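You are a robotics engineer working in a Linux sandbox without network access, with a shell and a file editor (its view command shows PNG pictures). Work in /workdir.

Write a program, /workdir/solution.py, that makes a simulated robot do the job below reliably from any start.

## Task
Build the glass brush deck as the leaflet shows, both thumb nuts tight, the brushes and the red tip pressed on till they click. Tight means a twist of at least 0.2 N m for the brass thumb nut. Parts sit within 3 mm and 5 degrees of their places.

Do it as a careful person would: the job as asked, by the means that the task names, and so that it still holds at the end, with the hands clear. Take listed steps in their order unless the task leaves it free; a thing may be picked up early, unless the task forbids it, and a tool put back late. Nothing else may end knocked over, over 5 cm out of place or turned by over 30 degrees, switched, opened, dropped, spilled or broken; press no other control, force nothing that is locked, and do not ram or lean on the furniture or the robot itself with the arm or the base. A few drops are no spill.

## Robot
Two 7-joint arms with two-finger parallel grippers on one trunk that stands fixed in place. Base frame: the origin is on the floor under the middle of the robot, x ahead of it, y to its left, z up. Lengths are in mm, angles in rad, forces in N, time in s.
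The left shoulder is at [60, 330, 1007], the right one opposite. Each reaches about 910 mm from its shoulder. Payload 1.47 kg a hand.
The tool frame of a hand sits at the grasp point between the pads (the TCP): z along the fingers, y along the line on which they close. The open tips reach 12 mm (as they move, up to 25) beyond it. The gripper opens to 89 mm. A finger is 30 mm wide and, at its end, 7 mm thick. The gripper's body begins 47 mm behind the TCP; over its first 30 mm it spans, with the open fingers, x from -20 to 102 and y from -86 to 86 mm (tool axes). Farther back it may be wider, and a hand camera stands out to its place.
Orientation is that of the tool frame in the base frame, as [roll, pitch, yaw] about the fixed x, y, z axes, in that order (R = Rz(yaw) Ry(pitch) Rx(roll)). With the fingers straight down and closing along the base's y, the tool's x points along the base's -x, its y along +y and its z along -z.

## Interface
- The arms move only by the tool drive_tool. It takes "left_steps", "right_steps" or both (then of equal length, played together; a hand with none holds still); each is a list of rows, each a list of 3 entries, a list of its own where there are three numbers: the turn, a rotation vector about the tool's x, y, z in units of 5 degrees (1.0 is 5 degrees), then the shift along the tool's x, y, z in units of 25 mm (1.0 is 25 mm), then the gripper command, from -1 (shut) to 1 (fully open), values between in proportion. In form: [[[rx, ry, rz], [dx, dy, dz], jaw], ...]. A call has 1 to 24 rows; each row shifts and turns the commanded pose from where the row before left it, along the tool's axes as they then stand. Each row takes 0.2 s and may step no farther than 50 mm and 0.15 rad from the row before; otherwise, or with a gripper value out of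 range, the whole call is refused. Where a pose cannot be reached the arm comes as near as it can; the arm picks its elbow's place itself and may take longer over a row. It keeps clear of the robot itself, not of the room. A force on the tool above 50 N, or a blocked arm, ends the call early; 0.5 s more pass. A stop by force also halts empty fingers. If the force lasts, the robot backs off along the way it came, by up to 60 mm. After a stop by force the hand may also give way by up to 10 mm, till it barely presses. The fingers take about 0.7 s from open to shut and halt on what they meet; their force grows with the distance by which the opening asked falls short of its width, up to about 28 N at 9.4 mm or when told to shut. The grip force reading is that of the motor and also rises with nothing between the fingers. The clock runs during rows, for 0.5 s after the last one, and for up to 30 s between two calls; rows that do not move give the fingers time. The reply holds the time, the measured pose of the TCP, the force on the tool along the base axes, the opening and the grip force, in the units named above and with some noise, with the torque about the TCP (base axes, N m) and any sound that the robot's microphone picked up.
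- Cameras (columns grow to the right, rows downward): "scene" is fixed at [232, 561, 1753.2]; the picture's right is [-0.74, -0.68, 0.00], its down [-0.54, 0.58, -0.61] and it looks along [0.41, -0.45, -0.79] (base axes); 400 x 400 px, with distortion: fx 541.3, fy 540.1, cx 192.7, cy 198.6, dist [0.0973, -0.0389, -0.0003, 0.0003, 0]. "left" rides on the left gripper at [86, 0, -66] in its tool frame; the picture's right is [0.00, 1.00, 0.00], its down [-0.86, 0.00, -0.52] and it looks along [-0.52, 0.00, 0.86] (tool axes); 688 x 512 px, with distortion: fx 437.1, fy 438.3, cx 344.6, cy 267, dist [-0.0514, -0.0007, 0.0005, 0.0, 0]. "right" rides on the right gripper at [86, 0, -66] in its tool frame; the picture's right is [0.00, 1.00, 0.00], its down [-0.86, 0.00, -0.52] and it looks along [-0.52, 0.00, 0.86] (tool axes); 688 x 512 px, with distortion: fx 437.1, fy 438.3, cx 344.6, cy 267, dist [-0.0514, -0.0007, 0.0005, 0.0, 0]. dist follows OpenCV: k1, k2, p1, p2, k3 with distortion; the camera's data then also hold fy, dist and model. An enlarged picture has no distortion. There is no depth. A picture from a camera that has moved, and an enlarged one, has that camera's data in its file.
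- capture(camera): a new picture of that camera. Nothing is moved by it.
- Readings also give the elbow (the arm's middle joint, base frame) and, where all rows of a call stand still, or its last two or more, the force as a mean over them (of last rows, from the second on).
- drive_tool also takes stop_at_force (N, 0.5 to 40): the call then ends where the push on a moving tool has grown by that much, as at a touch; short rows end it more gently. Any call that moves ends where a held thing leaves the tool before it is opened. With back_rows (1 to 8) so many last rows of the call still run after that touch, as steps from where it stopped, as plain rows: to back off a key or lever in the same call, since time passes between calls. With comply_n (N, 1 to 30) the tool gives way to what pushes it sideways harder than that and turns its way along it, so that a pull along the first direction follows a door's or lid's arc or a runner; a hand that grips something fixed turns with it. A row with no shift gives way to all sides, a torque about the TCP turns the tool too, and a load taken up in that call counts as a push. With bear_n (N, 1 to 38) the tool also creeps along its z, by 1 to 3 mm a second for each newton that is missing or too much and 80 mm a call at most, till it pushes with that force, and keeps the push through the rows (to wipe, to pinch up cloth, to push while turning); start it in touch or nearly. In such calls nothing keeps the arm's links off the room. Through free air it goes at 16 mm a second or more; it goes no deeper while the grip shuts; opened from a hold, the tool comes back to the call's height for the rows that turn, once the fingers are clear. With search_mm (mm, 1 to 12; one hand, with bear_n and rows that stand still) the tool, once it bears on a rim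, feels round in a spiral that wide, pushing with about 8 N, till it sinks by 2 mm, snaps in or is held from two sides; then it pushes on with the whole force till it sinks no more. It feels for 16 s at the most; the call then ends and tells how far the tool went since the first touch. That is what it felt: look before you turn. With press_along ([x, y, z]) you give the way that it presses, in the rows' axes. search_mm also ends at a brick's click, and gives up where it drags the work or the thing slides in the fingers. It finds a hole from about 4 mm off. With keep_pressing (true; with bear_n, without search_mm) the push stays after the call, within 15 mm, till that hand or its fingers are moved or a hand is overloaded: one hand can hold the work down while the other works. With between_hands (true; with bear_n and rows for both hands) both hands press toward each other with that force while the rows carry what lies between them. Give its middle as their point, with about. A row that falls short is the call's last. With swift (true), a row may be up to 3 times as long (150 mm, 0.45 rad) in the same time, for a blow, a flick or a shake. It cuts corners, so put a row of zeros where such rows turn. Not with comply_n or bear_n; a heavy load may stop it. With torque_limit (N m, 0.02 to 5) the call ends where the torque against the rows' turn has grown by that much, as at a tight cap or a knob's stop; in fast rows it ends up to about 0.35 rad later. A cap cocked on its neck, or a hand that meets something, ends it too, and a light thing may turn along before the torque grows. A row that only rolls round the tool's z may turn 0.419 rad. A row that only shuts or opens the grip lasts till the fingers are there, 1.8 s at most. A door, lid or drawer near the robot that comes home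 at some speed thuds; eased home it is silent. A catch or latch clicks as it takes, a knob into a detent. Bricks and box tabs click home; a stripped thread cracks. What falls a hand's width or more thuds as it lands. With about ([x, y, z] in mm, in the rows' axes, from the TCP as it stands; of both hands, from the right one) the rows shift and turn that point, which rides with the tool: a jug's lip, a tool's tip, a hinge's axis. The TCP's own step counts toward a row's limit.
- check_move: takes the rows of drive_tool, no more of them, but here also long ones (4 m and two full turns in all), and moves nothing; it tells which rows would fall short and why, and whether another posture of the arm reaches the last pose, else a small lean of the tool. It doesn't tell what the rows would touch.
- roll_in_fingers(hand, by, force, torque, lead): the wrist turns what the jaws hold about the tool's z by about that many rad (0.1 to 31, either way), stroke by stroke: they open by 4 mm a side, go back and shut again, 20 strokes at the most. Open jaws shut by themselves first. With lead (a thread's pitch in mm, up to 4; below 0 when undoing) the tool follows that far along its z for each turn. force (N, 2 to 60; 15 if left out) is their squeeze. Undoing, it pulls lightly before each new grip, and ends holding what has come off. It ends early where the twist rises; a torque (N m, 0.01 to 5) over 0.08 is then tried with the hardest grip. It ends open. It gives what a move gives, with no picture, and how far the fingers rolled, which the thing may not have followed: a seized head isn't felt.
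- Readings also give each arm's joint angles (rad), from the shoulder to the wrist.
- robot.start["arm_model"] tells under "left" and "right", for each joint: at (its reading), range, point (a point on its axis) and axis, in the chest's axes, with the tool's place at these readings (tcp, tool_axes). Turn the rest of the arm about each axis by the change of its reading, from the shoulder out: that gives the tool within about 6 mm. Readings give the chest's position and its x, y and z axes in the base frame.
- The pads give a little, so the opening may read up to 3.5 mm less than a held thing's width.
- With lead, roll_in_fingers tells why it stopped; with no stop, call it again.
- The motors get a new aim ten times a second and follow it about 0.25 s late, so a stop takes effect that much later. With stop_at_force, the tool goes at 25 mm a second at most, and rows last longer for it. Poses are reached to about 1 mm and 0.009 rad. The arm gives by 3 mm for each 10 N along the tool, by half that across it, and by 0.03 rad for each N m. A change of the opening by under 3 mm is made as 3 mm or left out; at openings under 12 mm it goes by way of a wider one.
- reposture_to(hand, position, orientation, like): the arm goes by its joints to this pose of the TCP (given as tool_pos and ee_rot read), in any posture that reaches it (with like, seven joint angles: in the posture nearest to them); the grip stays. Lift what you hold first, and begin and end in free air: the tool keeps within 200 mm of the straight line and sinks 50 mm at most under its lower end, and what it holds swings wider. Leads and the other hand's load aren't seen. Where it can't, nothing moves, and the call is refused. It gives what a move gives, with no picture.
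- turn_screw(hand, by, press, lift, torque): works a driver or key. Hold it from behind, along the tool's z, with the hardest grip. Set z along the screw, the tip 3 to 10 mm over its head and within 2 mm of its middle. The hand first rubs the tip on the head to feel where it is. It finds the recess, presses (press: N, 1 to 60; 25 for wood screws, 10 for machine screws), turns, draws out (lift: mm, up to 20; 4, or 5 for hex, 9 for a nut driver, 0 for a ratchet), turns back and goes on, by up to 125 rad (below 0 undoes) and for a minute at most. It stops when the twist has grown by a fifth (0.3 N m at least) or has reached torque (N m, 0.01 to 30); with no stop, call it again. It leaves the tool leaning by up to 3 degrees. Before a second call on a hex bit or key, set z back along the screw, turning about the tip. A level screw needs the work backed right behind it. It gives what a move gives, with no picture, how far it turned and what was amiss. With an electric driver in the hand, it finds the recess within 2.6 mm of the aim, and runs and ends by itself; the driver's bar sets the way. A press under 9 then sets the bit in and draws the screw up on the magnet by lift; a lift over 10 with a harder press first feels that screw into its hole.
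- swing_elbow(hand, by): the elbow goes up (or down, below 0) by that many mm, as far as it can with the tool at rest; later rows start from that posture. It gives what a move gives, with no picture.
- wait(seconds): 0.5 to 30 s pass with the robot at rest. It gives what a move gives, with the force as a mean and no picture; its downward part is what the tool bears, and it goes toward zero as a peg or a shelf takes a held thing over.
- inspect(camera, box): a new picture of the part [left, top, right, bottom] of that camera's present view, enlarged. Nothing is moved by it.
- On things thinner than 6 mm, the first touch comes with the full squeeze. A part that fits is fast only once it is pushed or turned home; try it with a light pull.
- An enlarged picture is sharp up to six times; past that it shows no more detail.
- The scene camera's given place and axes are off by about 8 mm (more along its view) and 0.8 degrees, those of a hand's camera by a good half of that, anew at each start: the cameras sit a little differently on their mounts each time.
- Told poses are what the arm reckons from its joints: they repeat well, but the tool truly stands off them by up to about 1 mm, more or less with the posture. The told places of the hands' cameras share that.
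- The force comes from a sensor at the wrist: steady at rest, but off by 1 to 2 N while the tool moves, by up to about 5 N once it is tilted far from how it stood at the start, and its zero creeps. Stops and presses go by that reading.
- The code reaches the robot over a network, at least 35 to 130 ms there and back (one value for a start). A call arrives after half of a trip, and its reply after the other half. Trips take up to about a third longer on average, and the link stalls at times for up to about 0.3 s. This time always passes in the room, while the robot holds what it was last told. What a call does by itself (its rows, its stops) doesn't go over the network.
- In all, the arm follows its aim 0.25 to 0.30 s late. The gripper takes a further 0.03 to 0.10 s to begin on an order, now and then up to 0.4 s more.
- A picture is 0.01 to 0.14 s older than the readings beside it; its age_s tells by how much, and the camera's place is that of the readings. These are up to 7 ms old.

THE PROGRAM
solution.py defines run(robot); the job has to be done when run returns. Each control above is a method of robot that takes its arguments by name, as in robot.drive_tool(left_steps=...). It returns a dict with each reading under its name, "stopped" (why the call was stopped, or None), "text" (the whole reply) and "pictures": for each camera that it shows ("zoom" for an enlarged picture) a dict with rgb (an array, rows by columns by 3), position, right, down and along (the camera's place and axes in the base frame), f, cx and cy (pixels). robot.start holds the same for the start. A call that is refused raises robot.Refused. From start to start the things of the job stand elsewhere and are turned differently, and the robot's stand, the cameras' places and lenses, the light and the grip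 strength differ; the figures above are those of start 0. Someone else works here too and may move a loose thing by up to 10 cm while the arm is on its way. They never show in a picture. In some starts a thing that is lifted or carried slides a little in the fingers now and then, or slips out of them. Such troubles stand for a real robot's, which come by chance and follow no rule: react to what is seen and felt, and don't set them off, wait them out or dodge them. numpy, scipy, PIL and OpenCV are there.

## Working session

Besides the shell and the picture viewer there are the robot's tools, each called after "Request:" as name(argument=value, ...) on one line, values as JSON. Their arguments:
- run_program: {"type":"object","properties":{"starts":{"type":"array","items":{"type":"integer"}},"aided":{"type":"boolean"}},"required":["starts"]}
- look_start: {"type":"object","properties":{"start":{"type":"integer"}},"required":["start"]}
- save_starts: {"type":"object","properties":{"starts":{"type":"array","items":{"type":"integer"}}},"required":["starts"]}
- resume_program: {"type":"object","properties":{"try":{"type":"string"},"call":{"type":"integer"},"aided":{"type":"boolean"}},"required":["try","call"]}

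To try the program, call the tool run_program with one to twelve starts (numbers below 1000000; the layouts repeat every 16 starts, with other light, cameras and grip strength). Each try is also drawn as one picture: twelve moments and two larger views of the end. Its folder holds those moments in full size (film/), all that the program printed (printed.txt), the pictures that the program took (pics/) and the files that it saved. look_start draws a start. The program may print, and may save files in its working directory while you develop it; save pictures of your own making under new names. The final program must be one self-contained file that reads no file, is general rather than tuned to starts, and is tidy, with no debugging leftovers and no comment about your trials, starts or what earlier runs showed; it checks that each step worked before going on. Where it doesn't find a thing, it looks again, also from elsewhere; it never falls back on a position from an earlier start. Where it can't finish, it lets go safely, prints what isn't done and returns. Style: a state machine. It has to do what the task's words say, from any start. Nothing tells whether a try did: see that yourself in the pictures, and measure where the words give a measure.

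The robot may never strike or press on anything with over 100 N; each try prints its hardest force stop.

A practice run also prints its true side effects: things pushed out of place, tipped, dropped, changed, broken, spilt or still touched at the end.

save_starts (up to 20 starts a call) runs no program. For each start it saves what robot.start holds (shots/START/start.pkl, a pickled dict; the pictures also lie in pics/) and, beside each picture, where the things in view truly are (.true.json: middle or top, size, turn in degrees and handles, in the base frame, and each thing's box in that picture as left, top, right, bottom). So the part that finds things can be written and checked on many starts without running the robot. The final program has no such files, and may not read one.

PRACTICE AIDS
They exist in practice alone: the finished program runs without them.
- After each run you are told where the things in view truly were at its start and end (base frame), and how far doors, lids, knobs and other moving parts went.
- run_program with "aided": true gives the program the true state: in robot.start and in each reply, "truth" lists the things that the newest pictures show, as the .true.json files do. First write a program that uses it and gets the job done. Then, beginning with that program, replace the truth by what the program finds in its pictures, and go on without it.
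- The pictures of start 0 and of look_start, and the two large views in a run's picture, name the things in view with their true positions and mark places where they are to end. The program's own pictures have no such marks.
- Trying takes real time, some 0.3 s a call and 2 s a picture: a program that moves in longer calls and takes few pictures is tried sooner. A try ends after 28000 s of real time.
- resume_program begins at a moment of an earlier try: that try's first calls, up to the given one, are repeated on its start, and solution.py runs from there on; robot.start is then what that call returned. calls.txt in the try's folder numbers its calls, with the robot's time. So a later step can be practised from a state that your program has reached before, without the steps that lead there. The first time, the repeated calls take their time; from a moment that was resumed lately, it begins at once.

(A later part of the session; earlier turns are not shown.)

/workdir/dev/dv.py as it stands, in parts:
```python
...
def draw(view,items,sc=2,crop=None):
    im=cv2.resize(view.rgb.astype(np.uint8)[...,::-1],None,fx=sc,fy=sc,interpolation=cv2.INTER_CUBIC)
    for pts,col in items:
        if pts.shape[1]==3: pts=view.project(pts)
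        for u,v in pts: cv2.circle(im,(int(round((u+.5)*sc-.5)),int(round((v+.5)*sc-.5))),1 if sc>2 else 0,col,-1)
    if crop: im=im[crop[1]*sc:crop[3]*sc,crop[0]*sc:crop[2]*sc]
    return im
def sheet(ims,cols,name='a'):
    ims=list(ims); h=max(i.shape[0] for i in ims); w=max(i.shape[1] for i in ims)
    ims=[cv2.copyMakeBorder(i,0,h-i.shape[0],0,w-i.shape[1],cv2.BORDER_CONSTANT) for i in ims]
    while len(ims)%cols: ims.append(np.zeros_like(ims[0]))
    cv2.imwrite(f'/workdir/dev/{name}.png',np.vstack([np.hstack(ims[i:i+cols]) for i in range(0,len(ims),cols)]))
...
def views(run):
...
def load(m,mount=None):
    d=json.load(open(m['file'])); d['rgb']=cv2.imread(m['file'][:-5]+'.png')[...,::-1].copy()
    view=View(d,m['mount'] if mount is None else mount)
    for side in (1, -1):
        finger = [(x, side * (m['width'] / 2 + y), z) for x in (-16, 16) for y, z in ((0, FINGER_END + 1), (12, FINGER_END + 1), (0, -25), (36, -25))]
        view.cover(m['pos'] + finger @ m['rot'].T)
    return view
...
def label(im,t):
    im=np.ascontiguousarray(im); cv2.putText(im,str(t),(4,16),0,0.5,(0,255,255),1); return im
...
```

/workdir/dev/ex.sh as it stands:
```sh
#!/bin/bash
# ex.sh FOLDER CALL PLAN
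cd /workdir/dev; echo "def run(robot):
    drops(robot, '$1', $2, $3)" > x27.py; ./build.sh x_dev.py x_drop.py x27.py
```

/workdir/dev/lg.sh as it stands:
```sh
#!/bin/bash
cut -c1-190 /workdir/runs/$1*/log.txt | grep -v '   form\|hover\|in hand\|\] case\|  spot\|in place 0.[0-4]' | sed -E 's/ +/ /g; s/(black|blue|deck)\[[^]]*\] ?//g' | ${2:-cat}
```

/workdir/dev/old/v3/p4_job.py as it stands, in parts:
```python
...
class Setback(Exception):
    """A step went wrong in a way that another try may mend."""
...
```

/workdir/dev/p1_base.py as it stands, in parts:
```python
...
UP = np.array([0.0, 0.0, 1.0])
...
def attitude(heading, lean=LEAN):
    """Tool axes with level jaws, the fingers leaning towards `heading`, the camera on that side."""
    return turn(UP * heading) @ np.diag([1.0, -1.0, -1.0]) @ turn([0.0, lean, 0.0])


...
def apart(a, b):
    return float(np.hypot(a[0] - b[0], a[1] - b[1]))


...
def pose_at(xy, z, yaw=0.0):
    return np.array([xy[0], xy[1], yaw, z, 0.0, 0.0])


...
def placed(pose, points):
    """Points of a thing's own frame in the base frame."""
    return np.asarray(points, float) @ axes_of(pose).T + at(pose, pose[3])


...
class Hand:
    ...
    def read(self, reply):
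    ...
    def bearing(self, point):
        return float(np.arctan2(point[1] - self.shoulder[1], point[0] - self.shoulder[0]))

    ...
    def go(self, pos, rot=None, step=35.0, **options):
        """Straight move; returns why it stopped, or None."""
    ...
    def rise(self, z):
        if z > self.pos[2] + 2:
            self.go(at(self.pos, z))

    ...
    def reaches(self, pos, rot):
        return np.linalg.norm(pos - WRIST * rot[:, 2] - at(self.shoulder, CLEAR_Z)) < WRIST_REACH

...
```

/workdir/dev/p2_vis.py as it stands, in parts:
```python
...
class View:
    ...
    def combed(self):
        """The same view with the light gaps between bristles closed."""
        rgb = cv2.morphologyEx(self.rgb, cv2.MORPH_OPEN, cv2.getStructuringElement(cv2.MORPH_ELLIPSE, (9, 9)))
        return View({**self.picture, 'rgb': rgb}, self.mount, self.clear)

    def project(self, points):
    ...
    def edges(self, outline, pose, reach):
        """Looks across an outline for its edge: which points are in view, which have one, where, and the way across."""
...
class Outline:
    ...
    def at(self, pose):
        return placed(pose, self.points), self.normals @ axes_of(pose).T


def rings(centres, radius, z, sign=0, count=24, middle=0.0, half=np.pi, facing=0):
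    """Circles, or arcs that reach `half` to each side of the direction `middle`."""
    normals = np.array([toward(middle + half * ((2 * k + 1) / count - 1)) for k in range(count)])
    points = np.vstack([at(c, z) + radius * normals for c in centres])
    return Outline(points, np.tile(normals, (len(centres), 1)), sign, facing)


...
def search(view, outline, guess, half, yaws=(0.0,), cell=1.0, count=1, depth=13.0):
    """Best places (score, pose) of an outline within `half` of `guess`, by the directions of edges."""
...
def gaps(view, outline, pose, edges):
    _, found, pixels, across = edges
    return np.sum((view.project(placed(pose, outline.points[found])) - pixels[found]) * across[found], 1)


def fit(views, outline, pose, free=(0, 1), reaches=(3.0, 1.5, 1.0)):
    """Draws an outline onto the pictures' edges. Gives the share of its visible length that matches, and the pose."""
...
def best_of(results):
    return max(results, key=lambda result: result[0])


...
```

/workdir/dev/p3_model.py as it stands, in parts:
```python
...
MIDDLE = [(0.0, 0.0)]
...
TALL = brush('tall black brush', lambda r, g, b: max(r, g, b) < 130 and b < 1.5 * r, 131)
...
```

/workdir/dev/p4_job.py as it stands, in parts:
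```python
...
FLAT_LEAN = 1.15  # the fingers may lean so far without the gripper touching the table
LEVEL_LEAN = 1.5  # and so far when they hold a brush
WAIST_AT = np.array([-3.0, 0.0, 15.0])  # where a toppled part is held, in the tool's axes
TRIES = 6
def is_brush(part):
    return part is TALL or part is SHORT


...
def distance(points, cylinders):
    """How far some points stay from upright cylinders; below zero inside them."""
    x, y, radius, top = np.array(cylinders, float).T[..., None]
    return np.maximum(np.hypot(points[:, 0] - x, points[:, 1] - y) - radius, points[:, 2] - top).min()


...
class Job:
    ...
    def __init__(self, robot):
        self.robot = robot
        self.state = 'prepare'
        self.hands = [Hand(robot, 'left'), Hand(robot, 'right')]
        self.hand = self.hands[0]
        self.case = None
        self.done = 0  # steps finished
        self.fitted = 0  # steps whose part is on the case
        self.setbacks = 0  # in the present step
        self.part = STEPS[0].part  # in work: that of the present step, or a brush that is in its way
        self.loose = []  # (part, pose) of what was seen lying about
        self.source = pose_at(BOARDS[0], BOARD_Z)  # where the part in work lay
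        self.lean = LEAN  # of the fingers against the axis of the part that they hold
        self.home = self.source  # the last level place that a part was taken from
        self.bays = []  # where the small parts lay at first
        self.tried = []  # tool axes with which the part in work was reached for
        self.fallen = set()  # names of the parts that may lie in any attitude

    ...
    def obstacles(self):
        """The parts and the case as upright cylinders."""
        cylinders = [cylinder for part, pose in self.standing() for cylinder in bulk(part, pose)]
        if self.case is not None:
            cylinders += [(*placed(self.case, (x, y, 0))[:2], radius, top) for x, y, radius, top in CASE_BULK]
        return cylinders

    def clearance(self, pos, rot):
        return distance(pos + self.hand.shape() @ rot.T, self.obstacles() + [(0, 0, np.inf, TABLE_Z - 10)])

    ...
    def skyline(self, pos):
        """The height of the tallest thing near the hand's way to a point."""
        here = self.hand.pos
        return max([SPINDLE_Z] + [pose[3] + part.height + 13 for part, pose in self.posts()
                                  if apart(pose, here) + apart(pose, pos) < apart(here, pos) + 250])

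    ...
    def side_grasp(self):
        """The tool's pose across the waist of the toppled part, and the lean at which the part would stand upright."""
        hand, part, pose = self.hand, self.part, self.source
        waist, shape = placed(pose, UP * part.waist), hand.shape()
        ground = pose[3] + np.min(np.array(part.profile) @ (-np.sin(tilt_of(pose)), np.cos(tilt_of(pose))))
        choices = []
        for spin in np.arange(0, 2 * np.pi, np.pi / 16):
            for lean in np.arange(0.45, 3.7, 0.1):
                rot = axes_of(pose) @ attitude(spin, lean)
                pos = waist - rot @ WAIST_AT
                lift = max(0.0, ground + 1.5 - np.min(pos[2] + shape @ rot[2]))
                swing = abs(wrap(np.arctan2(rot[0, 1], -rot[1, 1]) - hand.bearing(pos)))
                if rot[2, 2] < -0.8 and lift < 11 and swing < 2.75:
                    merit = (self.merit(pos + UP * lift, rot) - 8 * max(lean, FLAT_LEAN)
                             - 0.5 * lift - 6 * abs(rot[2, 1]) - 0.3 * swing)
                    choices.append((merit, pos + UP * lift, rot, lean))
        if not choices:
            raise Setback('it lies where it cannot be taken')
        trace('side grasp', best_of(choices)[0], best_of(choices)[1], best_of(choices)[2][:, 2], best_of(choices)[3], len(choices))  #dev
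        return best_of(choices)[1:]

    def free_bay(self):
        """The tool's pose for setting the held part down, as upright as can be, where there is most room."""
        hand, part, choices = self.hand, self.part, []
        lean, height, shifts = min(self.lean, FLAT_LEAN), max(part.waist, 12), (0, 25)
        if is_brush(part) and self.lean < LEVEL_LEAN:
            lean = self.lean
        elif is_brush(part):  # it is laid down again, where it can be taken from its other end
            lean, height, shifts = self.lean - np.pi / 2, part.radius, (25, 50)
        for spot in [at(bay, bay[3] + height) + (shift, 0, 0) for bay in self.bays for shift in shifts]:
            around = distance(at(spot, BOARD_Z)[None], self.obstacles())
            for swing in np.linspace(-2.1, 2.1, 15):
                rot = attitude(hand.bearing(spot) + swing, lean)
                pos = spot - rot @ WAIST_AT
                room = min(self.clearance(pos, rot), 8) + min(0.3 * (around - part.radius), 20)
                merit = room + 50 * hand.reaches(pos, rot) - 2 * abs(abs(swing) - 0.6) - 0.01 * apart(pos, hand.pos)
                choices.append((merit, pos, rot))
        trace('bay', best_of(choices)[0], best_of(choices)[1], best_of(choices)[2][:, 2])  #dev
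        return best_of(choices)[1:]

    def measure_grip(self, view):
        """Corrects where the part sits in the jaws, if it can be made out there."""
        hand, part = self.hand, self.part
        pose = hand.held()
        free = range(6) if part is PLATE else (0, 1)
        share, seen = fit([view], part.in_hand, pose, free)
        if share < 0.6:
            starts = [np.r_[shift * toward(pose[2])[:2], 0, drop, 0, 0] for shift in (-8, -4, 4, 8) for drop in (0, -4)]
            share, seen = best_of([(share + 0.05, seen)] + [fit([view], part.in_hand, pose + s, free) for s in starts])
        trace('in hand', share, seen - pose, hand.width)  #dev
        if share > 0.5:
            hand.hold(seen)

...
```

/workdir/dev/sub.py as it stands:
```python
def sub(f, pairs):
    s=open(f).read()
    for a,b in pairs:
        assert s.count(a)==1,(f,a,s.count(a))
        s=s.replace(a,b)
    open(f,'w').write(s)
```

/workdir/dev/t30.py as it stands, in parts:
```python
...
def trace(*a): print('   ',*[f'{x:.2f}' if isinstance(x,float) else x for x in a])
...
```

```bash
cd /workdir/dev; ./lg.sh 065 "head -60" | grep -v 'press\|eased\|picked'
```

```text
789 #327 [8find] rough [ 729.56 -264.54 0. 747.66 0. 0. ]
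800 #337 [8carry] DROP 0.10 0.30 [ 683.85 -244.82 0.13 827.47 -0.04 0.3 ]
802 #338 [8carry] !! right [ 722.5 -240. 967.4] 38.40 {'heard': 'thud'}
803 #339 [8carry] SETBACK dropped
814 #349 [8recover] survey [ 722.5 -240. ]
821 #351 [8find] survey [ 720 -240]
829 #353 [8find] survey [ 840 -240] T1.6
841 #359 [8find] rough [ 779.64 -151.64 -0.87 772.27 1.11 1.1 ]
841 #359 [8upend] side grasp 27.41 [ 827.41 -206.54 788.84] [ 0.47 -0.07 -0.88] 1.95 66
859 #366 [8upend] upend [-0.21 -0.26 -0.04] 49.90
859 #366 [8set_down] bay 57.88 [ 593.86 -230.4 787.11] [ 0.34 -0.15 -0.93]
865 #368 [8set_down] !! right [ 825.6 -207.7 1044.1] 49.70 {'right hand out of reach, approached as far as the arm can': 'row 4 (row 4: the arm is stretched; short by 2.0 mm and 0.07 rad)'}
876 #371 [8set_down] set down [ 0.04 -0.3 84.09] 49.70 [ 0.7 -0.5 -1.2]
877 #372 [8set_down] !! right [ 594. -230.7 871.2] 65.50 {'heard': 'thud'}
880 #375 [8set_down] survey [ 593.86 -230.4 ] T1.6
892 #381 [8find] rough [ 523.34 -202.25 -0.77 772.96 0.97 1.24]
892 #381 [8upend] side grasp 23.88 [ 583.54 -243.35 788.96] [ 0.12 -0.45 -0.89] 1.95 66
909 #388 [8upend] upend [-0.64 -0.55 -0.06] 49.90
909 #388 [8set_down] bay 59.28 [ 593.86 -230.4 787.11] [ 0.34 -0.15 -0.93]
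926 #393 [8set_down] set down [ 0.84 -0.7 83.39] 49.90 [ 0.9 -0.2 -1.5]
931 #397 [8set_down] survey [ 593.86 -230.4 ] T1.6
943 #403 [8find] rough [ 520.81 -207.59 -0.87 771.69 1.07 1.13]
943 #403 [8upend] side grasp 27.75 [ 572.39 -254.37 786.65] [ 0.34 -0.45 -0.82] 2.15 66
958 #408 [8upend] upend [ 0.01 -0.03 0.75] 49.20
958 #408 [8set_down] bay 72.50 [604.63 234.1 791.66] [ 0.25 0.49 -0.84]
980 #413 [8set_down] set down [ 1.07 0.2 -3.76] 49.20 [ 0.5 -0.7 -0.6]
988 #419 [8set_down] survey [604.63 234.1 ] T1.5
1001 #425 [8find] rough [573.63 171.3 1.08 772.29 -1.39 0.69]
1001 #425 [8upend] side grasp 36.23 [611.49 249.04 784.27] [-0.23 -0.52 -0.82] 0.95 70
1019 #433 [8upend] upend [-0.49 -0.34 0.23] 48.30
1019 #433 [8set_down] bay 77.88 [599.64 246.43 838.13] [ 0.59 -0.56 -0.58]
1036 #438 [8set_down] set down [ 0.46 0.47 -4.63] 48.30 [-0.2 -0.8 1.5]
1044 #444 [8set_down] survey [599.64 246.43] 
1056 #450 [8find] rough [608.61 237.11 0. 746.61 0. 0. ]
1070 #460 [8carry] DROP 0.45 -0.30 [ 751.32 -173.43 -0.63 849.86 -0.17 -0.25]
1072 #461 [8carry] !! left [ 713. -146.1 987.7] 38.00 {'heard': 'thud'}
1073 #462 [8carry] SETBACK dropped
1076 #464 [8recover] !! left [ 711.1 -145.8 1046.5] 54.10 {'left hand out of reach, approached as far as the arm can': 'row 2 (row 2: the arm is stretched; short by 31.0 mm and 0.0 rad)'}
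1085 #473 [8recover] survey [ 713. -146.9] T1.4
1097 #479 [8find] rough [ 713.64 -136.52 -3.08 764.49 -0.04 -1.53]
1097 #479 [8upend] SETBACK it lies where it cannot be taken
1112 #489 [8recover] survey [ 612. -148.2] T1.6
1124 #495 [8find] rough [ 713.88 -136.56 -3.07 764.29 -0.04 -1.54]
1124 #495 [8upend] SETBACK it lies where it cannot be taken
1138 #505 [8recover] survey [ 610.9 -148. ] T1.6
1150 #511 [8find] rough [ 714.19 -136.22 -3.01 766.2 -0.03 -1.58]
1150 #511 [8upend] SETBACK it lies where it cannot be taken
1165 #521 [8recover] survey [ 611.3 -148.7] T1.6
1177 #527 [8find] rough [ 713.82 -136.47 -3.07 764.14 -0.04 -1.54]
1177 #527 [8upend] SETBACK it lies where it cannot be taken
1192 #537 [8recover] survey [ 610.6 -147. ] T1.6
1203 #543 [8find] rough [ 713.82 -136.32 -3.05 765.85 -0.03 -1.57]
1203 #543 [8upend] SETBACK it lies where it cannot be taken
```

```bash
cd /workdir/dev; python3 - <<'E'
from sub import sub
s=open('p4_job.py').read()
old=s[s.index("    def free_bay(self):"):s.index("    def measure_grip")]
new='''    def free_bay(self, barred):
        """The tool's pose for setting the held part down, as upright as can be, where there is most room."""
        hand, part, choices = self.hand, self.part, []
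        lean, height, shifts = min(self.lean, FLAT_LEAN), max(part.waist, 12), (0, 25)
        if is_brush(part) and BRUSH_LEANS[0] < self.lean < BRUSH_LEANS[1]:
            lean = self.lean
        elif is_brush(part):  # it is laid down again, to be taken in a better way
            lean, height, shifts = self.lean - np.sign(self.lean) * np.pi / 2, part.radius, (25, 50)
        body = np.vstack([rings(MIDDLE, radius, z - part.waist).points for radius, z in part.profile])
        body = body @ attitude(0, self.lean) + WAIST_AT
        for spot in [at(bay, bay[3] + height) + (shift, 0, 0) for bay in self.bays for shift in shifts]:
            for swing in np.linspace(-2.1, 2.1, 15):
                rot = attitude(hand.bearing(spot) + swing, lean)
                pos = spot - rot @ WAIST_AT
                around = distance(pos + body @ rot.T, self.obstacles())
                room = min(3 * self.clearance(pos, rot), 24) + min(3 * around - 20, 0.3 * around, 20)
                cost = 2 * abs(abs(swing) - 0.6) + 0.01 * apart(pos, hand.pos) + 60 * sum(apart(pos, b) < 50 for b in barred)
                choices.append((room + 50 * hand.reaches(pos, rot) - cost, pos, rot))
        trace('bay', best_of(choices)[0], best_of(choices)[1], best_of(choices)[2][:, 2])  #dev
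        return best_of(choices)[1:]

'''
open('p4_job.py','w').write(s.replace(old,new))
sub('p4_job.py',[
("""LEVEL_LEAN = 1.5  # and so far when they hold a brush
""","""BRUSH_LEANS = (-1.0, 1.5)  # and so far to either side when they hold a brush
"""),
("np.arange(0.45, 3.7, 0.1):","np.arange(-1.95 if is_brush(part) else 0.45, 3.7, 0.1):"),
("- 8 * max(lean, FLAT_LEAN)","- 8 * max(lean, -1.4 * lean, FLAT_LEAN)"),
("""        hand = self.hand
        pos, rot = self.free_bay()
        level = self.skyline(pos) + 45 + self.part.height
        hand.rise(level)
        hand.go(hand.pos, attitude(hand.bearing(hand.pos), 0.3))
        hand.go(at(pos, level), rot)
        for _ in range(2):
            hand.go(pos - UP * 12, stop_at_force=4)
        trace('set down', hand.pos - pos, hand.width, hand.force)  #dev
""","""        hand, barred = self.hand, []
        for _ in range(3):
            pos, rot = self.free_bay(barred)
            level = self.skyline(pos) + 45 + max(self.part.waist, self.part.radius)
            hand.rise(level)
            hand.go(hand.pos, attitude(hand.bearing(hand.pos), 0.3))
            hand.go(at(pos, level), rot)
            hand.go(pos - UP * 12, stop_at_force=4)
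            hand.go(pos - UP * 12, stop_at_force=4)
            trace('set down', hand.pos - pos, hand.width, hand.force)  #dev
            if hand.pos[2] < pos[2] + 25:
                break
            barred.append(pos)
""")])
E
./ex.sh 058_start52 320 "[(0.1, 0.3, 0), (0.45, -0.3, 0), (0.85, 0.25, 0)]"
```

```text
(no output)
```

Request:
resume_program(try="058_start52", call=320)

```text
start 52: the program ran to its end; ended at 1250 s after 252 calls; force stops 0; side effects: none; picture: runs/066_start52/film.png
truly, at the start (base frame, mm): brush deck case middle [700.0, -10.0, 774.0], turned -90.0 degrees; orange drive wheel middle [656.0, 289.0, 758.0], turned -87.0 degrees; white drive wheel middle [652.0, 378.0, 758.0], turned -87.0 degrees; white drive wheel middle [660.0, 201.0, 758.0], turned -87.0 degrees; white drive wheel middle [577.0, 330.0, 758.0], turned -87.0 degrees; white drive wheel middle [581.0, 241.0, 758.0], turned -87.0 degrees; deck plate middle [776.0, 295.0, 767.0], turned -87.0 degrees; tall black glass brush middle [730.0, -266.0, 814.0], turned -93.0 degrees; short blue glass brush middle [652.0, -218.0, 799.0], turned -93.0 degrees; short blue glass brush middle [647.0, -306.0, 799.0], turned -93.0 degrees; short blue glass brush middle [643.0, -394.0, 799.0], turned -93.0 degrees; short blue glass brush middle [725.0, -355.0, 799.0], turned -93.0 degrees; red brush tip middle [568.0, -302.0, 760.0], turned -93.0 degrees; brass thumb nut middle [571.0, -232.0, 756.0], turned -93.0 degrees; brass thumb nut middle [564.0, -372.0, 756.0], turned -93.0 degrees; drive wheel board middle [706.0, 292.0, 748.0], turned -87.0 degrees
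truly, at the end (base frame, mm): brush deck case middle [699.0, -10.0, 774.0], turned -90.0 degrees; white drive wheel middle [742.0, -53.0, 768.0], turned -112.0 degrees; deck plate middle [700.0, -9.0, 789.0], turned -90.0 degrees; tall black glass brush middle [699.0, -10.0, 849.0], turned -73.0 degrees; short blue glass brush middle [652.0, -218.0, 799.0], turned -93.0 degrees; short blue glass brush middle [647.0, -306.0, 799.0], turned -93.0 degrees; short blue glass brush middle [643.0, -394.0, 799.0], turned -93.0 degrees; short blue glass brush middle [725.0, -355.0, 799.0], turned -93.0 degrees; red brush tip middle [568.0, -302.0, 760.0], turned -93.0 degrees; brass thumb nut middle [699.0, -88.0, 789.0], turned -123.0 degrees; brass thumb nut middle [700.0, 68.0, 789.0], turned -85.0 degrees; brush board middle [702.0, -309.0, 753.0], turned -93.0 degrees; brush deck leaflet middle [988.0, 134.0, 873.0], turned -90.0 degrees; drive wheel board middle [706.0, 292.0, 748.0], turned -87.0 degrees
truly, parts that move: brown carton back bottom flap turns from 90 (shut) to 0 (open) degrees: 0 at the start, 0 to 0 on the way, 0 at the end
tall black brush, carry: it is not in the jaws as it should be
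tall black brush, carry: dropped
tall black brush, carry: dropped
tall black brush, carry: it is not in the jaws as it should be
```

```bash
cd /workdir/dev; ./lg.sh 066 "head -60" | grep -v 'press\|eased\|picked'
```

```text
789 #327 [8find] rough [ 729.57 -264.55 0. 747.8 0. 0. ]
796 #333 [8carry] !! right [ 725.5 -265. 971.3] 0.00 {'stopped': 'stopped in row 5 (right hand): the held thing left the tool; the commanded pose is now the measured one'}
797 #334 [8carry] SETBACK it is not in the jaws as it should be
808 #344 [8recover] survey [ 725.7 -264.9] T1.4
820 #350 [8find] rough [ 719.84 -236.84 1.41 786.85 -1.73 0.39]
820 #350 [8upend] side grasp 30.85 [ 734.82 -160.99 786.61] [ 0.13 -0.05 -0.99] 1.75 118
836 #356 [8upend] upend [ 0.38 -0.31 0.79] 49.20
836 #356 [8set_down] bay 40.39 [710.41 198.74 792.19] [ 0.18 0.01 -0.98]
846 #359 [8set_down] !! right [721.8 14.5 986.4] 49.20 {'right hand out of reach, approached as far as the arm can': 'row 6 (row 6: the arm is stretched; short by 21.0 mm and 0.017 rad)'}
848 #360 [8set_down] !! right [719.9 36.5 960. ] 49.20 {'right hand out of reach, approached as far as the arm can': 'row 2 (row 2: the arm is stretched; short by 35.0 mm and 0.0 rad)'}
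849 #361 [8set_down] !! right [717.4 45.9 949.5] 49.20 {'right hand out of reach, approached as far as the arm can': 'row 1 (row 1: the arm is stretched; short by 20.0 mm and 0.0 rad)'}
849 #361 [8set_down] set down [ 6.99 -152.84 157.31] 49.20 [ 0.7 -0.1 -1.5]
849 #361 [8set_down] bay 41.89 [632.46 239.24 792.76] [ 0.18 0.03 -0.98]
854 #363 [8set_down] !! right [688.7 109.8 941.9] 49.20 {'right hand out of reach, approached as far as the arm can': 'row 3 (row 3: the arm is stretched; short by 21.0 mm and 0.035 rad)'}
859 #364 [8set_down] !! right [662.8 163.8 873. ] 49.20 {'right hand out of reach, approached as far as the arm can': 'row 4 (row 4: the arm is stretched; short by 31.0 mm and 0.0 rad)'}
860 #365 [8set_down] !! right [656.1 174.9 857.5] 49.20 {'right hand out of reach, approached as far as the arm can': 'row 1 (row 1: the arm is stretched; short by 11.0 mm and 0.0 rad)'}
860 #365 [8set_down] set down [ 23.64 -64.34 64.74] 49.20 [ 0.8 -0.3 -1.3]
860 #365 [8set_down] bay 42.85 [681.38 286.63 791.52] [ 0.18 0.03 -0.98]
864 #366 [8set_down] !! right [655.5 173.4 868.6] 49.20 {'right hand out of reach, approached as far as the arm can': 'row 1 (row 1: the arm is stretched; short by 11.0 mm and 0.0 rad)'}
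866 #368 [8set_down] !! right [656.3 183.5 874.8] 49.20 {'right hand out of reach, approached as far as the arm can': 'row 1 (row 1: the arm is stretched; short by 15.0 mm and 0.052 rad)'}
867 #369 [8set_down] !! right [656.5 184.9 874.2] 49.20 {'right hand out of reach, approached as far as the arm can': 'row 1 (row 1: the arm is stretched; short by 26.0 mm and 0.0 rad)'}
868 #370 [8set_down] !! right [656.7 185.7 871.8] 49.20 {'right hand out of reach, approached as far as the arm can': 'row 1 (row 1: the arm is stretched; short by 27.0 mm and 0.0 rad)'}
868 #370 [8set_down] set down [ -24.68 -100.93 80.28] 49.20 [ 0.8 -0.2 -1.1]
870 #372 [8set_down] !! right [655.6 185.4 882.1] 65.10 {'right hand out of reach, approached as far as the arm can': 'row 1 (row 1: the arm is stretched; short by 20.0 mm and 0.0 rad)'}
871 #373 [8set_down] !! right [653.9 184.9 892.1] 65.10 {'right hand out of reach, approached as far as the arm can': 'row 1 (row 1: the arm is stretched; short by 21.0 mm and 0.0 rad)'}
876 #376 [8set_down] survey [681.38 286.63] 
889 #382 [8find] rough [653.72 87.16 0.97 764.25 -1.26 0.73]
889 #382 [8upend] side grasp 35.95 [695.07 160.04 785.05] [-0.14 -0.38 -0.91] 1.05 130
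906 #389 [8upend] upend [ 0.03 0.06 -0.85] 49.70
906 #389 [8set_down] bay 93.60 [674.49 194.3 836.46] [ 0.8 0.33 -0.5 ]
922 #394 [8set_down] set down [ 1.21 -0.2 -4.16] 49.70 [-0.6 -0.1 1.1]
930 #400 [8set_down] survey [674.49 194.3 ] 
942 #406 [8find] rough [687.07 196.81 0. 746.77 0. 0. ]
957 #417 [8carry] DROP 0.45 -0.30 [ 750.71 -173.95 -0.63 849.28 -0.17 -0.24]
958 #418 [8carry] !! left [ 713.8 -147.3 987.2] 37.50 {'heard': 'thud'}
960 #419 [8carry] SETBACK dropped
962 #421 [8recover] !! left [ 713. -146.8 1039.7] 53.60 {'left hand out of reach, approached as far as the arm can': 'row 1 (row 1: the arm is stretched; short by 8.0 mm and 0.0 rad)'}
972 #430 [8recover] survey [ 714.4 -147.6] 
984 #436 [8find] rough [ 735.44 -159.55 0. 740. 0. 0. ]
997 #447 [8carry] DROP 0.85 0.25 [671.41 -66.23 0.4 826.24 -0.1 0.23]
999 #449 [8carry] SETBACK dropped
1008 #459 [8recover] survey [700.2 -53.4] T1.4
1019 #465 [8find] rough [692.8 -63.54 0.78 803.83 -1.07 0.83]
1019 #465 [8upend] side grasp 31.11 [734.58 -6.27 834.66] [ 0.33 0.22 -0.92] 1.75 119
1035 #471 [8upend] upend [ 0.12 -0.03 0.24] 49.90
1035 #471 [8set_down] bay 41.94 [710.41 198.74 792.19] [ 0.18 0.01 -0.98]
1043 #474 [8set_down] !! right [726.5 55.5 928. ] 49.90 {'right hand out of reach, approached as far as the arm can': 'row 2 (row 2: the arm is stretched; short by 7.0 mm and 0.017 rad)'}
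1044 #475 [8set_down] !! right [724.3 64.4 918. ] 49.90 {'right hand out of reach, approached as far as the arm can': 'row 1 (row 1: the arm is stretched; short by 20.0 mm and 0.0 rad)'}
1045 #476 [8set_down] !! right [722.3 71.4 909.7] 49.90 {'right hand out of reach, approached as far as the arm can': 'row 1 (row 1: the arm is stretched; short by 22.0 mm and 0.0 rad)'}
1045 #476 [8set_down] set down [ 11.89 -127.34 117.51] 49.90 [ 0.9 -0.4 -1.4]
1045 #476 [8set_down] bay 42.10 [632.46 239.24 792.76] [ 0.18 0.03 -0.98]
1052 #479 [8set_down] !! right [706.9 99.9 928.9] 49.90 {'right hand out of reach, approached as far as the arm can': 'row 2 (row 2: the arm is stretched; short by 32.0 mm and 0.07 rad)'}
1059 #480 [8set_down] !! right [657.9 183.4 836.4] 49.90 {'right hand out of reach, approached as far as the arm can': 'row 5 (row 5: the arm is stretched; short by 21.0 mm and 0.0 rad)'}
1060 #481 [8set_down] !! right [654.2 189.4 829.5] 49.90 {'right hand out of reach, approached as far as the arm can': 'row 1 (row 1: the arm is stretched; short by 18.0 mm and 0.0 rad)'}
1060 #481 [8set_down] set down [ 21.74 -49.84 36.74] 49.90 [ 0.9 -0.3 -1.4]
1060 #481 [8set_down] bay 42.99 [681.38 286.63 791.52] [ 0.18 0.03 -0.98]
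1064 #482 [8set_down] !! right [652.5 188.1 861.2] 49.90 {'right hand out of reach, approached as far as the arm can': 'row 2 (row 2: the arm is stretched; short by 33.0 mm and 0.0 rad)'}
```

```bash
cd /workdir/dev; python3 - <<'E'
from sub import sub
s=open('p4_job.py').read()
old=s[s.index("    def free_bay(self, barred):"):s.index("    def measure_grip")]
new='''    def free_bay(self, barred):
        """The tool's pose for setting the held part down, as upright as can be, where there is most room."""
        hand, part, choices = self.hand, self.part, []
        lean, shifts = self.lean if is_brush(part) else min(self.lean, FLAT_LEAN), (0, 25)
        if not BRUSH_LEANS[0] < lean < BRUSH_LEANS[1]:  # it is laid down again, to be taken in a better way
            lean, shifts = lean - np.sign(lean) * np.pi / 2 + 0.35, (25, 50)
        body = np.vstack([rings(MIDDLE, radius, z - part.waist).points for radius, z in part.profile])
        body = body @ attitude(0, self.lean)
        height = max(-np.min(body @ attitude(0, lean)[2]), 12)
        for spot in [at(bay, bay[3] + height) + (shift, 0, 0) for bay in self.bays for shift in shifts]:
            detour = 0.01 * apart(spot, hand.pos) + 60 * sum(apart(spot, place) < 50 for place in barred)
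            for swing in np.linspace(-2.1, 2.1, 15):
                rot = attitude(hand.bearing(spot) + swing, lean)
                pos = spot - rot @ WAIST_AT
                if hand.reaches(pos + 60 * UP, rot):
                    around = distance(spot + body @ rot.T, self.obstacles())
                    room = min(3 * self.clearance(pos, rot), 24) + min(3 * around - 20, 0.3 * around, 20)
                    choices.append((room - detour - 2 * abs(abs(swing) - 0.6), pos, rot))
        if not choices:
            raise Setback('there is no place to set it down')
        trace('bay', best_of(choices)[0], best_of(choices)[1], best_of(choices)[2][:, 2])  #dev
        return best_of(choices)[1:]

'''
open('p4_job.py','w').write(s.replace(old,new))
E
./ex.sh 058_start52 320 "[(0.1, 0.3, 0), (0.45, -0.3, 0), (0.85, 0.25, 0)]"
```

```text
(no output)
```

Request:
resume_program(try="058_start52", call=320)

```text
start 52: the program ran to its end; ended at 1884 s after 409 calls; force stops 0; side effects: none; picture: runs/067_start52/film.png
truly, at the start (base frame, mm): brush deck case middle [700.0, -10.0, 774.0], turned -90.0 degrees; orange drive wheel middle [656.0, 289.0, 758.0], turned -87.0 degrees; white drive wheel middle [652.0, 378.0, 758.0], turned -87.0 degrees; white drive wheel middle [660.0, 201.0, 758.0], turned -87.0 degrees; white drive wheel middle [577.0, 330.0, 758.0], turned -87.0 degrees; white drive wheel middle [581.0, 241.0, 758.0], turned -87.0 degrees; deck plate middle [776.0, 295.0, 767.0], turned -87.0 degrees; tall black glass brush middle [730.0, -266.0, 814.0], turned -93.0 degrees; short blue glass brush middle [652.0, -218.0, 799.0], turned -93.0 degrees; short blue glass brush middle [647.0, -306.0, 799.0], turned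 -93.0 degrees; short blue glass brush middle [643.0, -394.0, 799.0], turned -93.0 degrees; short blue glass brush middle [725.0, -355.0, 799.0], turned -93.0 degrees; red brush tip middle [568.0, -302.0, 760.0], turned -93.0 degrees; brass thumb nut middle [571.0, -232.0, 756.0], turned -93.0 degrees; brass thumb nut middle [564.0, -372.0, 756.0], turned -93.0 degrees; drive wheel board middle [706.0, 292.0, 748.0], turned -87.0 degrees
truly, at the end (base frame, mm): brush deck case middle [699.0, -10.0, 774.0], turned -90.0 degrees; deck plate middle [700.0, -9.0, 789.0], turned -90.0 degrees; tall black glass brush middle [660.0, 199.0, 813.0], turned -98.0 degrees; short blue glass brush middle [578.0, -150.0, 769.0], turned -154.0 degrees; short blue glass brush middle [648.0, -305.0, 799.0], turned -95.0 degrees; short blue glass brush middle [619.0, -262.0, 772.0], turned -44.0 degrees; short blue glass brush middle [726.0, -353.0, 799.0], turned -92.0 degrees; red brush tip middle [563.0, -304.0, 760.0], turned -93.0 degrees; brass thumb nut middle [699.0, -88.0, 789.0], turned -123.0 degrees; brass thumb nut middle [700.0, 68.0, 789.0], turned -85.0 degrees; brush board middle [703.0, -307.0, 753.0], turned -92.0 degrees; drive wheel board middle [706.0, 292.0, 748.0], turned -87.0 degrees
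truly, parts that move: brown carton back bottom flap turns from 90 (shut) to 0 (open) degrees: 0 at the start, 0 to 0 on the way, 0 at the end
tall black brush, carry: dropped
tall black brush, carry: dropped
tall black brush, find: none is to be seen
tall black brush, find: none is to be seen
not done: tall black brush
not done: red tip
not done: short blue brush
not done: short blue brush
not done: short blue brush
not done: short blue brush
```

```bash
cd /workdir/dev; ./lg.sh 067 "head -60" | grep -v 'press\|eased\|picked'
```

```text
790 #327 [8find] rough [ 729.49 -264.61 0. 747.61 0. 0. ]
804 #341 [8carry] DROP 0.10 0.30 [ 683.84 -245.06 0.14 826.27 -0.04 0.3 ]
806 #342 [8carry] !! right [ 721.9 -239.5 966.3] 38.40 {'heard': 'thud'}
807 #343 [8carry] SETBACK dropped
818 #353 [8recover] survey [ 721.3 -240.1] T1.6
831 #359 [8find] rough [ 721.54 -236.5 0.12 774.65 -0.39 1.52]
831 #359 [8upend] side grasp 29.95 [ 792.19 -219.45 789.97] [ 0.35 0.16 -0.93] 1.95 66
847 #364 [8upend] upend [-0.59 0.25 0.03] 49.70
847 #364 [8set_down] bay 39.09 [678. 195.68 808.11] [ 0.61 0.26 -0.75]
864 #369 [8set_down] set down [ 0.2 -0.48 6.59] 48.30 [ 0.7 -0.5 -0.1]
873 #375 [8set_down] survey [678. 195.68] T1.6
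885 #381 [8find] rough [614.46 168.57 0.12 775. -0.31 1.56]
885 #381 [8upend] side grasp 33.80 [693.23 185.29 788.15] [-0.12 -0.1 -0.99] 1.45 124
905 #390 [8upend] upend [-0.03 -0.69 0.15] 49.20
905 #390 [8set_down] bay 43.84 [675.09 209.21 831.18] [ 0.69 -0.72 -0.12]
919 #395 [8set_down] set down [ 0.01 -0.91 -0.88] 49.20 [-0.3 -0.6 2. ]
925 #399 [8set_down] survey [675.09 209.21] 
938 #405 [8find] rough [687.33 193.34 0. 746.7 0. 0. ]
955 #419 [8carry] DROP 0.45 -0.30 [ 751.77 -173.48 -0.63 850.63 -0.18 -0.25]
956 #420 [8carry] !! left [ 713. -145.5 988.1] 38.00 {'heard': 'thud'}
958 #421 [8carry] SETBACK dropped
960 #423 [8recover] !! left [ 711.6 -144.9 1047.7] 54.10 {'left hand out of reach, approached as far as the arm can': 'row 2 (row 2: the arm is stretched; short by 31.0 mm and 0.0 rad)'}
970 #432 [8recover] survey [ 712.9 -146.4] T1.7
982 #438 [8find] rough [ 744.75 -132.15 -3.1 764.99 -0.07 -1.55]
982 #438 [8upend] side grasp -12.18 [ 663.45 -127.36 780.81] [ 0.56 -0.09 -0.82] -0.95 60
995 #444 [8upend] rough [ 651.98 -217.35 0. 748.62 0. 0. ]
995 #444 [8upend] side grasp 36.80 [ 658.55 -216.05 822.29] [-0.24 -0.05 -0.97] -0.25 336
1008 #449 [8upend] upend [ 0.35 -0.35 0.21] 48.30
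1008 #449 [8set_down] bay 33.44 [ 602.43 -234.21 820.36] [-0.23 0.1 -0.97]
1026 #454 [8set_down] set down [-0.63 0.31 1.64] 48.30 [ 0.9 -0.5 -1.2]
1031 #458 [8set_down] survey [ 602.43 -234.21] 
1048 #464 [8find] rough [ 744.43 -132.08 -3.13 764.87 -0.07 -1.53]
1048 #464 [8upend] side grasp 6.16 [ 673.33 -136.26 785.29] [-0.09 0.51 -0.86] -1.65 60
1064 #469 [8upend] upend [ 0.77 -4.84 -0.59] 49.20
1064 #469 [8set_down] bay 0.30 [ 589.4 -369.75 800.68] [ 0.08 -0.26 -0.96]
1081 #474 [8set_down] set down [0.8 0.95 7.72] 48.80 [ 0.3 -0.4 -0.3]
1087 #478 [8set_down] survey [ 589.4 -369.75] T1.6
1098 #484 [8find] rough [ 577.61 -327.92 -1.37 773.06 1.51 0.41]
1098 #484 [8upend] side grasp -28.96 [ 593.6 -405.11 787.9 ] [ 0.3 0.1 -0.95] 1.55 125
1111 #490 [8upend] rough [ 645.31 -391.29 0. 748.28 0. 0. ]
1111 #490 [8upend] side grasp 36.71 [ 647.42 -390.84 823.63] [ 0.05 0.01 -1. ] 0.05 336
1124 #497 [8upend] upend [-0.02 -0.36 0.97] 48.80
1124 #497 [8set_down] bay -12.94 [ 571.1 -299.9 829.63] [ 0.04 0.03 -1. ]
1140 #502 [8set_down] set down [ 0.2 0.2 18.07] 48.80 [ 1. -0.2 -0.4]
1145 #506 [8set_down] survey [ 571.1 -299.9] T0.5
1157 #512 [8find] rough [ 576.85 -328.47 -1.32 773.02 1.5 0.4 ]
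1157 #512 [8upend] side grasp 36.40 [ 599.08 -412.06 784.75] [-0.15 0.55 -0.82] 0.95 134
1172 #517 [8upend] upend [ 0.22 -0.44 0.95] 48.30
1172 #517 [8set_down] bay 37.86 [649.76 197.44 837.56] [ 0.81 0.1 -0.58]
1192 #522 [8set_down] set down [0.64 0.56 6.54] 48.30 [ 1.7 0. -0.6]
1200 #528 [8set_down] survey [649.76 197.44]
1209 #530 [8find] survey [600 240] 
1220 #536 [8find] rough [669.65 188.31 0.06 753.92 -0.07 -0.09]
1227 #538 [8find] survey [655.91 204.11] T0.1
1240 #544 [8find] rough [655.17 205.67 -0.03 753.32 0.09 0.05]
```

```bash
cd /workdir/dev; grep -a '^1[2-5][0-9][0-9] ' ../runs/067*/log.txt | grep -a 'rough\|picked\|spot\|SETB\|black' | cut -c1-140 | sed -E 's/ +/ /g; s/(red|blue)\[[^]]*\] ?//g' | head -40; python3 - <<'E'
from dv import *
V=views('067')
ims=[]
for m in V:
    if 527<m['n']<=552:
        v=load(m); x,y=v.project([660,199,850]).astype(int)
        if 0<x<688 and 0<y<512: ims.append(label(cv2.resize(v.rgb.astype(np.uint8)[max(y-110,0):y+110,max(x-110,0):x+110,::-1],None,fx=1.4,fy=1.4),m['n']))
sheet(ims[:8],4)
E
```

```text
1209 #530 [8find] survey [600 240] black[656. 204. 765.]
1220 #536 [8find] rough [669.65 188.31 0.06 753.92 -0.07 -0.09]
1220 #536 [8find] picked 0.00 [670.33 187.26 0. 746.81 0. 0. ]
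1227 #538 [8find] survey [655.91 204.11] black[671. 199. 754.]T0.1
1240 #544 [8find] rough [655.17 205.67 -0.03 753.32 0.09 0.05]
1240 #544 [8find] picked 0.00 [654.19 207.18 0. 747.58 0. 0. ]
1248 #546 [8find] survey [670.93 199.02] black[651. 187. 755.]T0.1
1261 #552 [8find] rough [669.18 188.48 0.05 754.22 -0.07 -0.08]
1261 #552 [8find] picked 0.00 [670.08 187.19 0. 748.21 0. 0. ]
1268 #554 [8find] survey [650.89 186.82] black[649. 195. 755.]T0.1
1276 #556 [8find] survey [720 240] black[649. 195. 755.]T0.1
1284 #558 [8find] survey [600 120] black[649. 195. 755.]T0.1
1293 #560 [8find] survey [720 120] black[649. 195. 755.]T0.1
1302 #562 [8find] survey [600 360] black[649. 195. 755.]T0.1
1311 #564 [8find] survey [720 360] black[661. 192. 747.]
1326 #570 [8find] rough [650.08 201.45 -0.08 752.88 0.05 0.1 ]
1326 #570 [8find] picked 0.00 [648.78 202.2 0. 752.99 0. 0. ]
1332 #572 [8find] survey [660.61 191.91] black[648. 195. 754.]T0.1
1339 #574 [8find] survey [840 240] black[648. 195. 754.]T0.1
1350 #576 [8find] survey [600 0] black[648. 195. 754.]T0.1
1361 #578 [8find] survey [840 120] black[648. 195. 754.]T0.1
1368 #580 [8find] survey [720 0] black[648. 195. 754.]T0.1
1376 #582 [8find] survey [840 360] black[648. 195. 754.]T0.1
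1386 #584 [8find] survey [840 0] black[648. 195. 754.]T0.1
1397 #586 [8find] survey [600 480] black[648. 195. 754.]T0.1
1404 #588 [8find] survey [720 480] black[648. 195. 754.]T0.1
1416 #592 [8find] survey [ 600 -120] black[648. 195. 754.]T0.1
1424 #594 [8find] survey [ 720 -120] black[648. 195. 754.]T0.1
1435 #598 [8find] survey [840 480] black[648. 195. 754.]T0.1
1449 #602 [8find] survey [ 840 -120] black[648. 195. 754.]T0.1
1458 #604 [8find] survey [ 600 -240] black[648. 195. 754.]T0.1
1466 #606 [8find] survey [ 720 -240] black[648. 195. 754.]T0.1
1475 #608 [8find] survey [ 840 -240] black[648. 195. 754.]T0.1
1484 #610 [8find] survey [ 600 -360] black[648. 195. 754.]T0.1
1492 #612 [8find] survey [ 720 -360] black[648. 195. 754.]T0.1
1501 #614 [8find] survey [ 840 -360] black[648. 195. 754.]T0.1
1510 #616 [8find] survey [ 600 -480] black[648. 195. 754.]T0.1
1519 #618 [8find] survey [ 720 -480] black[648. 195. 754.]T0.1
1526 #620 [8find] survey [ 840 -480] black[648. 195. 754.]T0.1
1526 #620 [8find] SETBACK none is to be seen
```

View /workdir/dev/a.png

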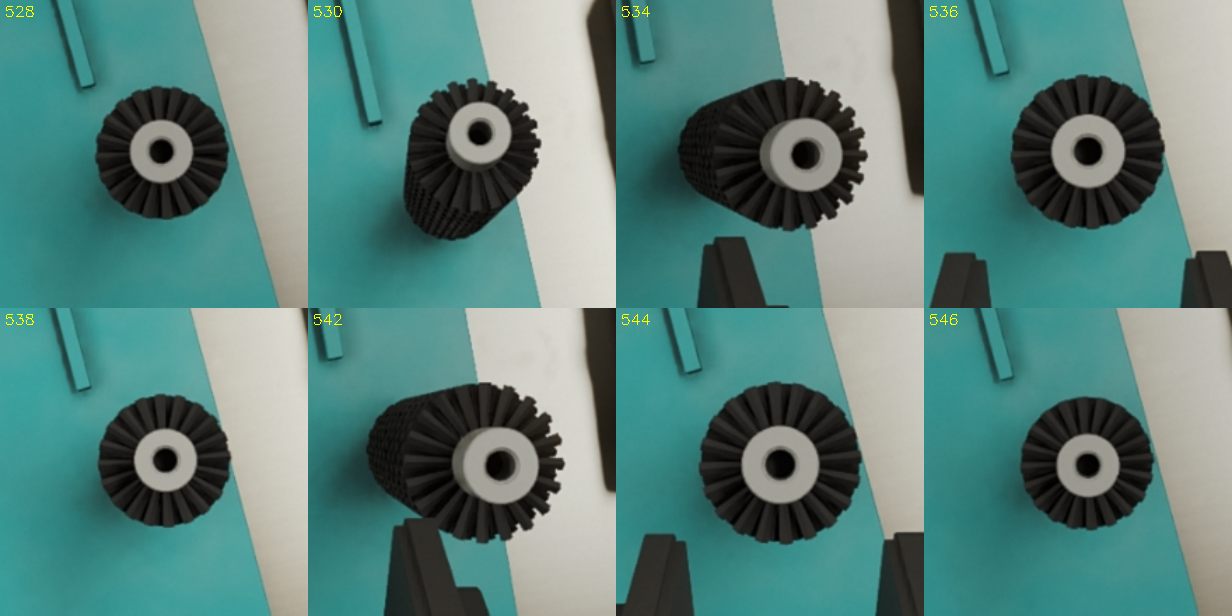

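```bash
cd /workdir/dev; cat > t29.py <<'E'
from dv import *
V={m['n']:m for m in views('067')}
ims=[]
f=TALL.forms[4]
for ns,c in (((510,512),(592,-390)),((462,464),(680,-132)),((357,359),(786,-228))):
    vs=[load(V[n]).combed() for n in ns]
    hits=[h for rise in (-4,12) for h in search(vs[-1],f.outline,pose_at(c,748+rise),25,f.yaws,2.1,1,np.inf)]
    R=[]
    for s,p in hits:
        for flip in (0,np.pi):
            q=p.copy(); q[2]+=flip
            R.append(fit(vs,f.outline,q,range(6),(7,3,2,1.2))); print(ns,round(s,2),flip>0,round(R[-1][0],2),R[-1][1])
    s,p=best_of(R)
    for v in vs:
        e=v.edges(f.outline,p,1.2); g=np.full(len(e[0]),9.); g[e[1]]=np.abs(gaps(v,f.outline,p,e)); sc=437/np.linalg.norm(v.pos-at(c,765))
        P=placed(p,f.outline.points); ok=g<max(.45*sc,.8)
        x,y=v.project(at(c,765)).astype(int); h=int(80*sc)
        im=draw(v,[(P[ok],(0,255,0)),(P[~ok],(0,0,255))],3,(max(x-h,0),max(y-h,0),x+h,y+h)); ims.append(cv2.resize(im,(500,500),interpolation=cv2.INTER_AREA))
sheet(ims,3)
E
python3 t29.py; grep -a '#512 ' ../runs/067*/log.txt | cut -c1-130
```

```text
(510, 512) 0.59 False 0.63 [ 592.15 -391.85    4.97  748.69   -0.02    0.06]
(510, 512) 0.59 True 0.62 [ 591.39 -389.43    8.11  748.24   -0.02    0.06]
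(510, 512) 0.53 False 0.66 [ 593.94 -392.02    4.97  749.19   -0.01   -0.02]
(510, 512) 0.53 True 0.62 [ 591.91 -389.86    8.11  748.34   -0.03    0.04]
(462, 464) 0.71 False 0.64 [ 678.12 -130.7     3.1   742.1    -0.06    0.04]
(462, 464) 0.71 True 0.52 [ 685.59 -125.64    6.28  750.23    0.1    -0.06]
(462, 464) 0.58 False 0.52 [ 678.29 -125.83    3.13  749.36    0.1    -0.05]
(462, 464) 0.58 True 0.4 [ 671.85 -133.12    6.26  766.18   -0.26    0.21]
(357, 359) 0.6 False 0.78 [ 785.83 -223.24    0.25  750.13   -0.12   -0.03]
(357, 359) 0.6 True 0.49 [ 785.08 -221.68    3.4   749.89   -0.02   -0.17]
(357, 359) 0.59 False 0.76 [ 785.86 -223.24    0.25  750.13   -0.12   -0.04]
(357, 359) 0.59 True 0.4 [ 787.33 -213.77    3.38  764.06    0.1     0.06]
1157 #512 [8find]    form 1.57 0.61 0.64 130.11 [ 592.48 -391.74    4.97  748.28   -0.      0.05]
1157 #512 [8find]    form 1.57 0.53 0.65 132.79 [ 593.51 -392.19    4.97  748.99   -0.02    0.  ]
1157 #512 [8find]    form 1.57 0.48 0.64 130.56 [ 595.67 -391.24    4.97  751.27   -0.     -0.09]
1157 #512 [8find]    form 1.57 0.44 0.54 111.17 [ 584.71 -374.53    1.83  751.31   -0.08    0.18]
1157 #512 [8find] rough [ 576.85 -328.47   -1.32  773.02    1.5     0.4 ]
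1157 #512 [8upend] side grasp 36.40 [ 599.08 -412.06  784.75] [-0.15  0.55 -0.82] 0.95 134
```

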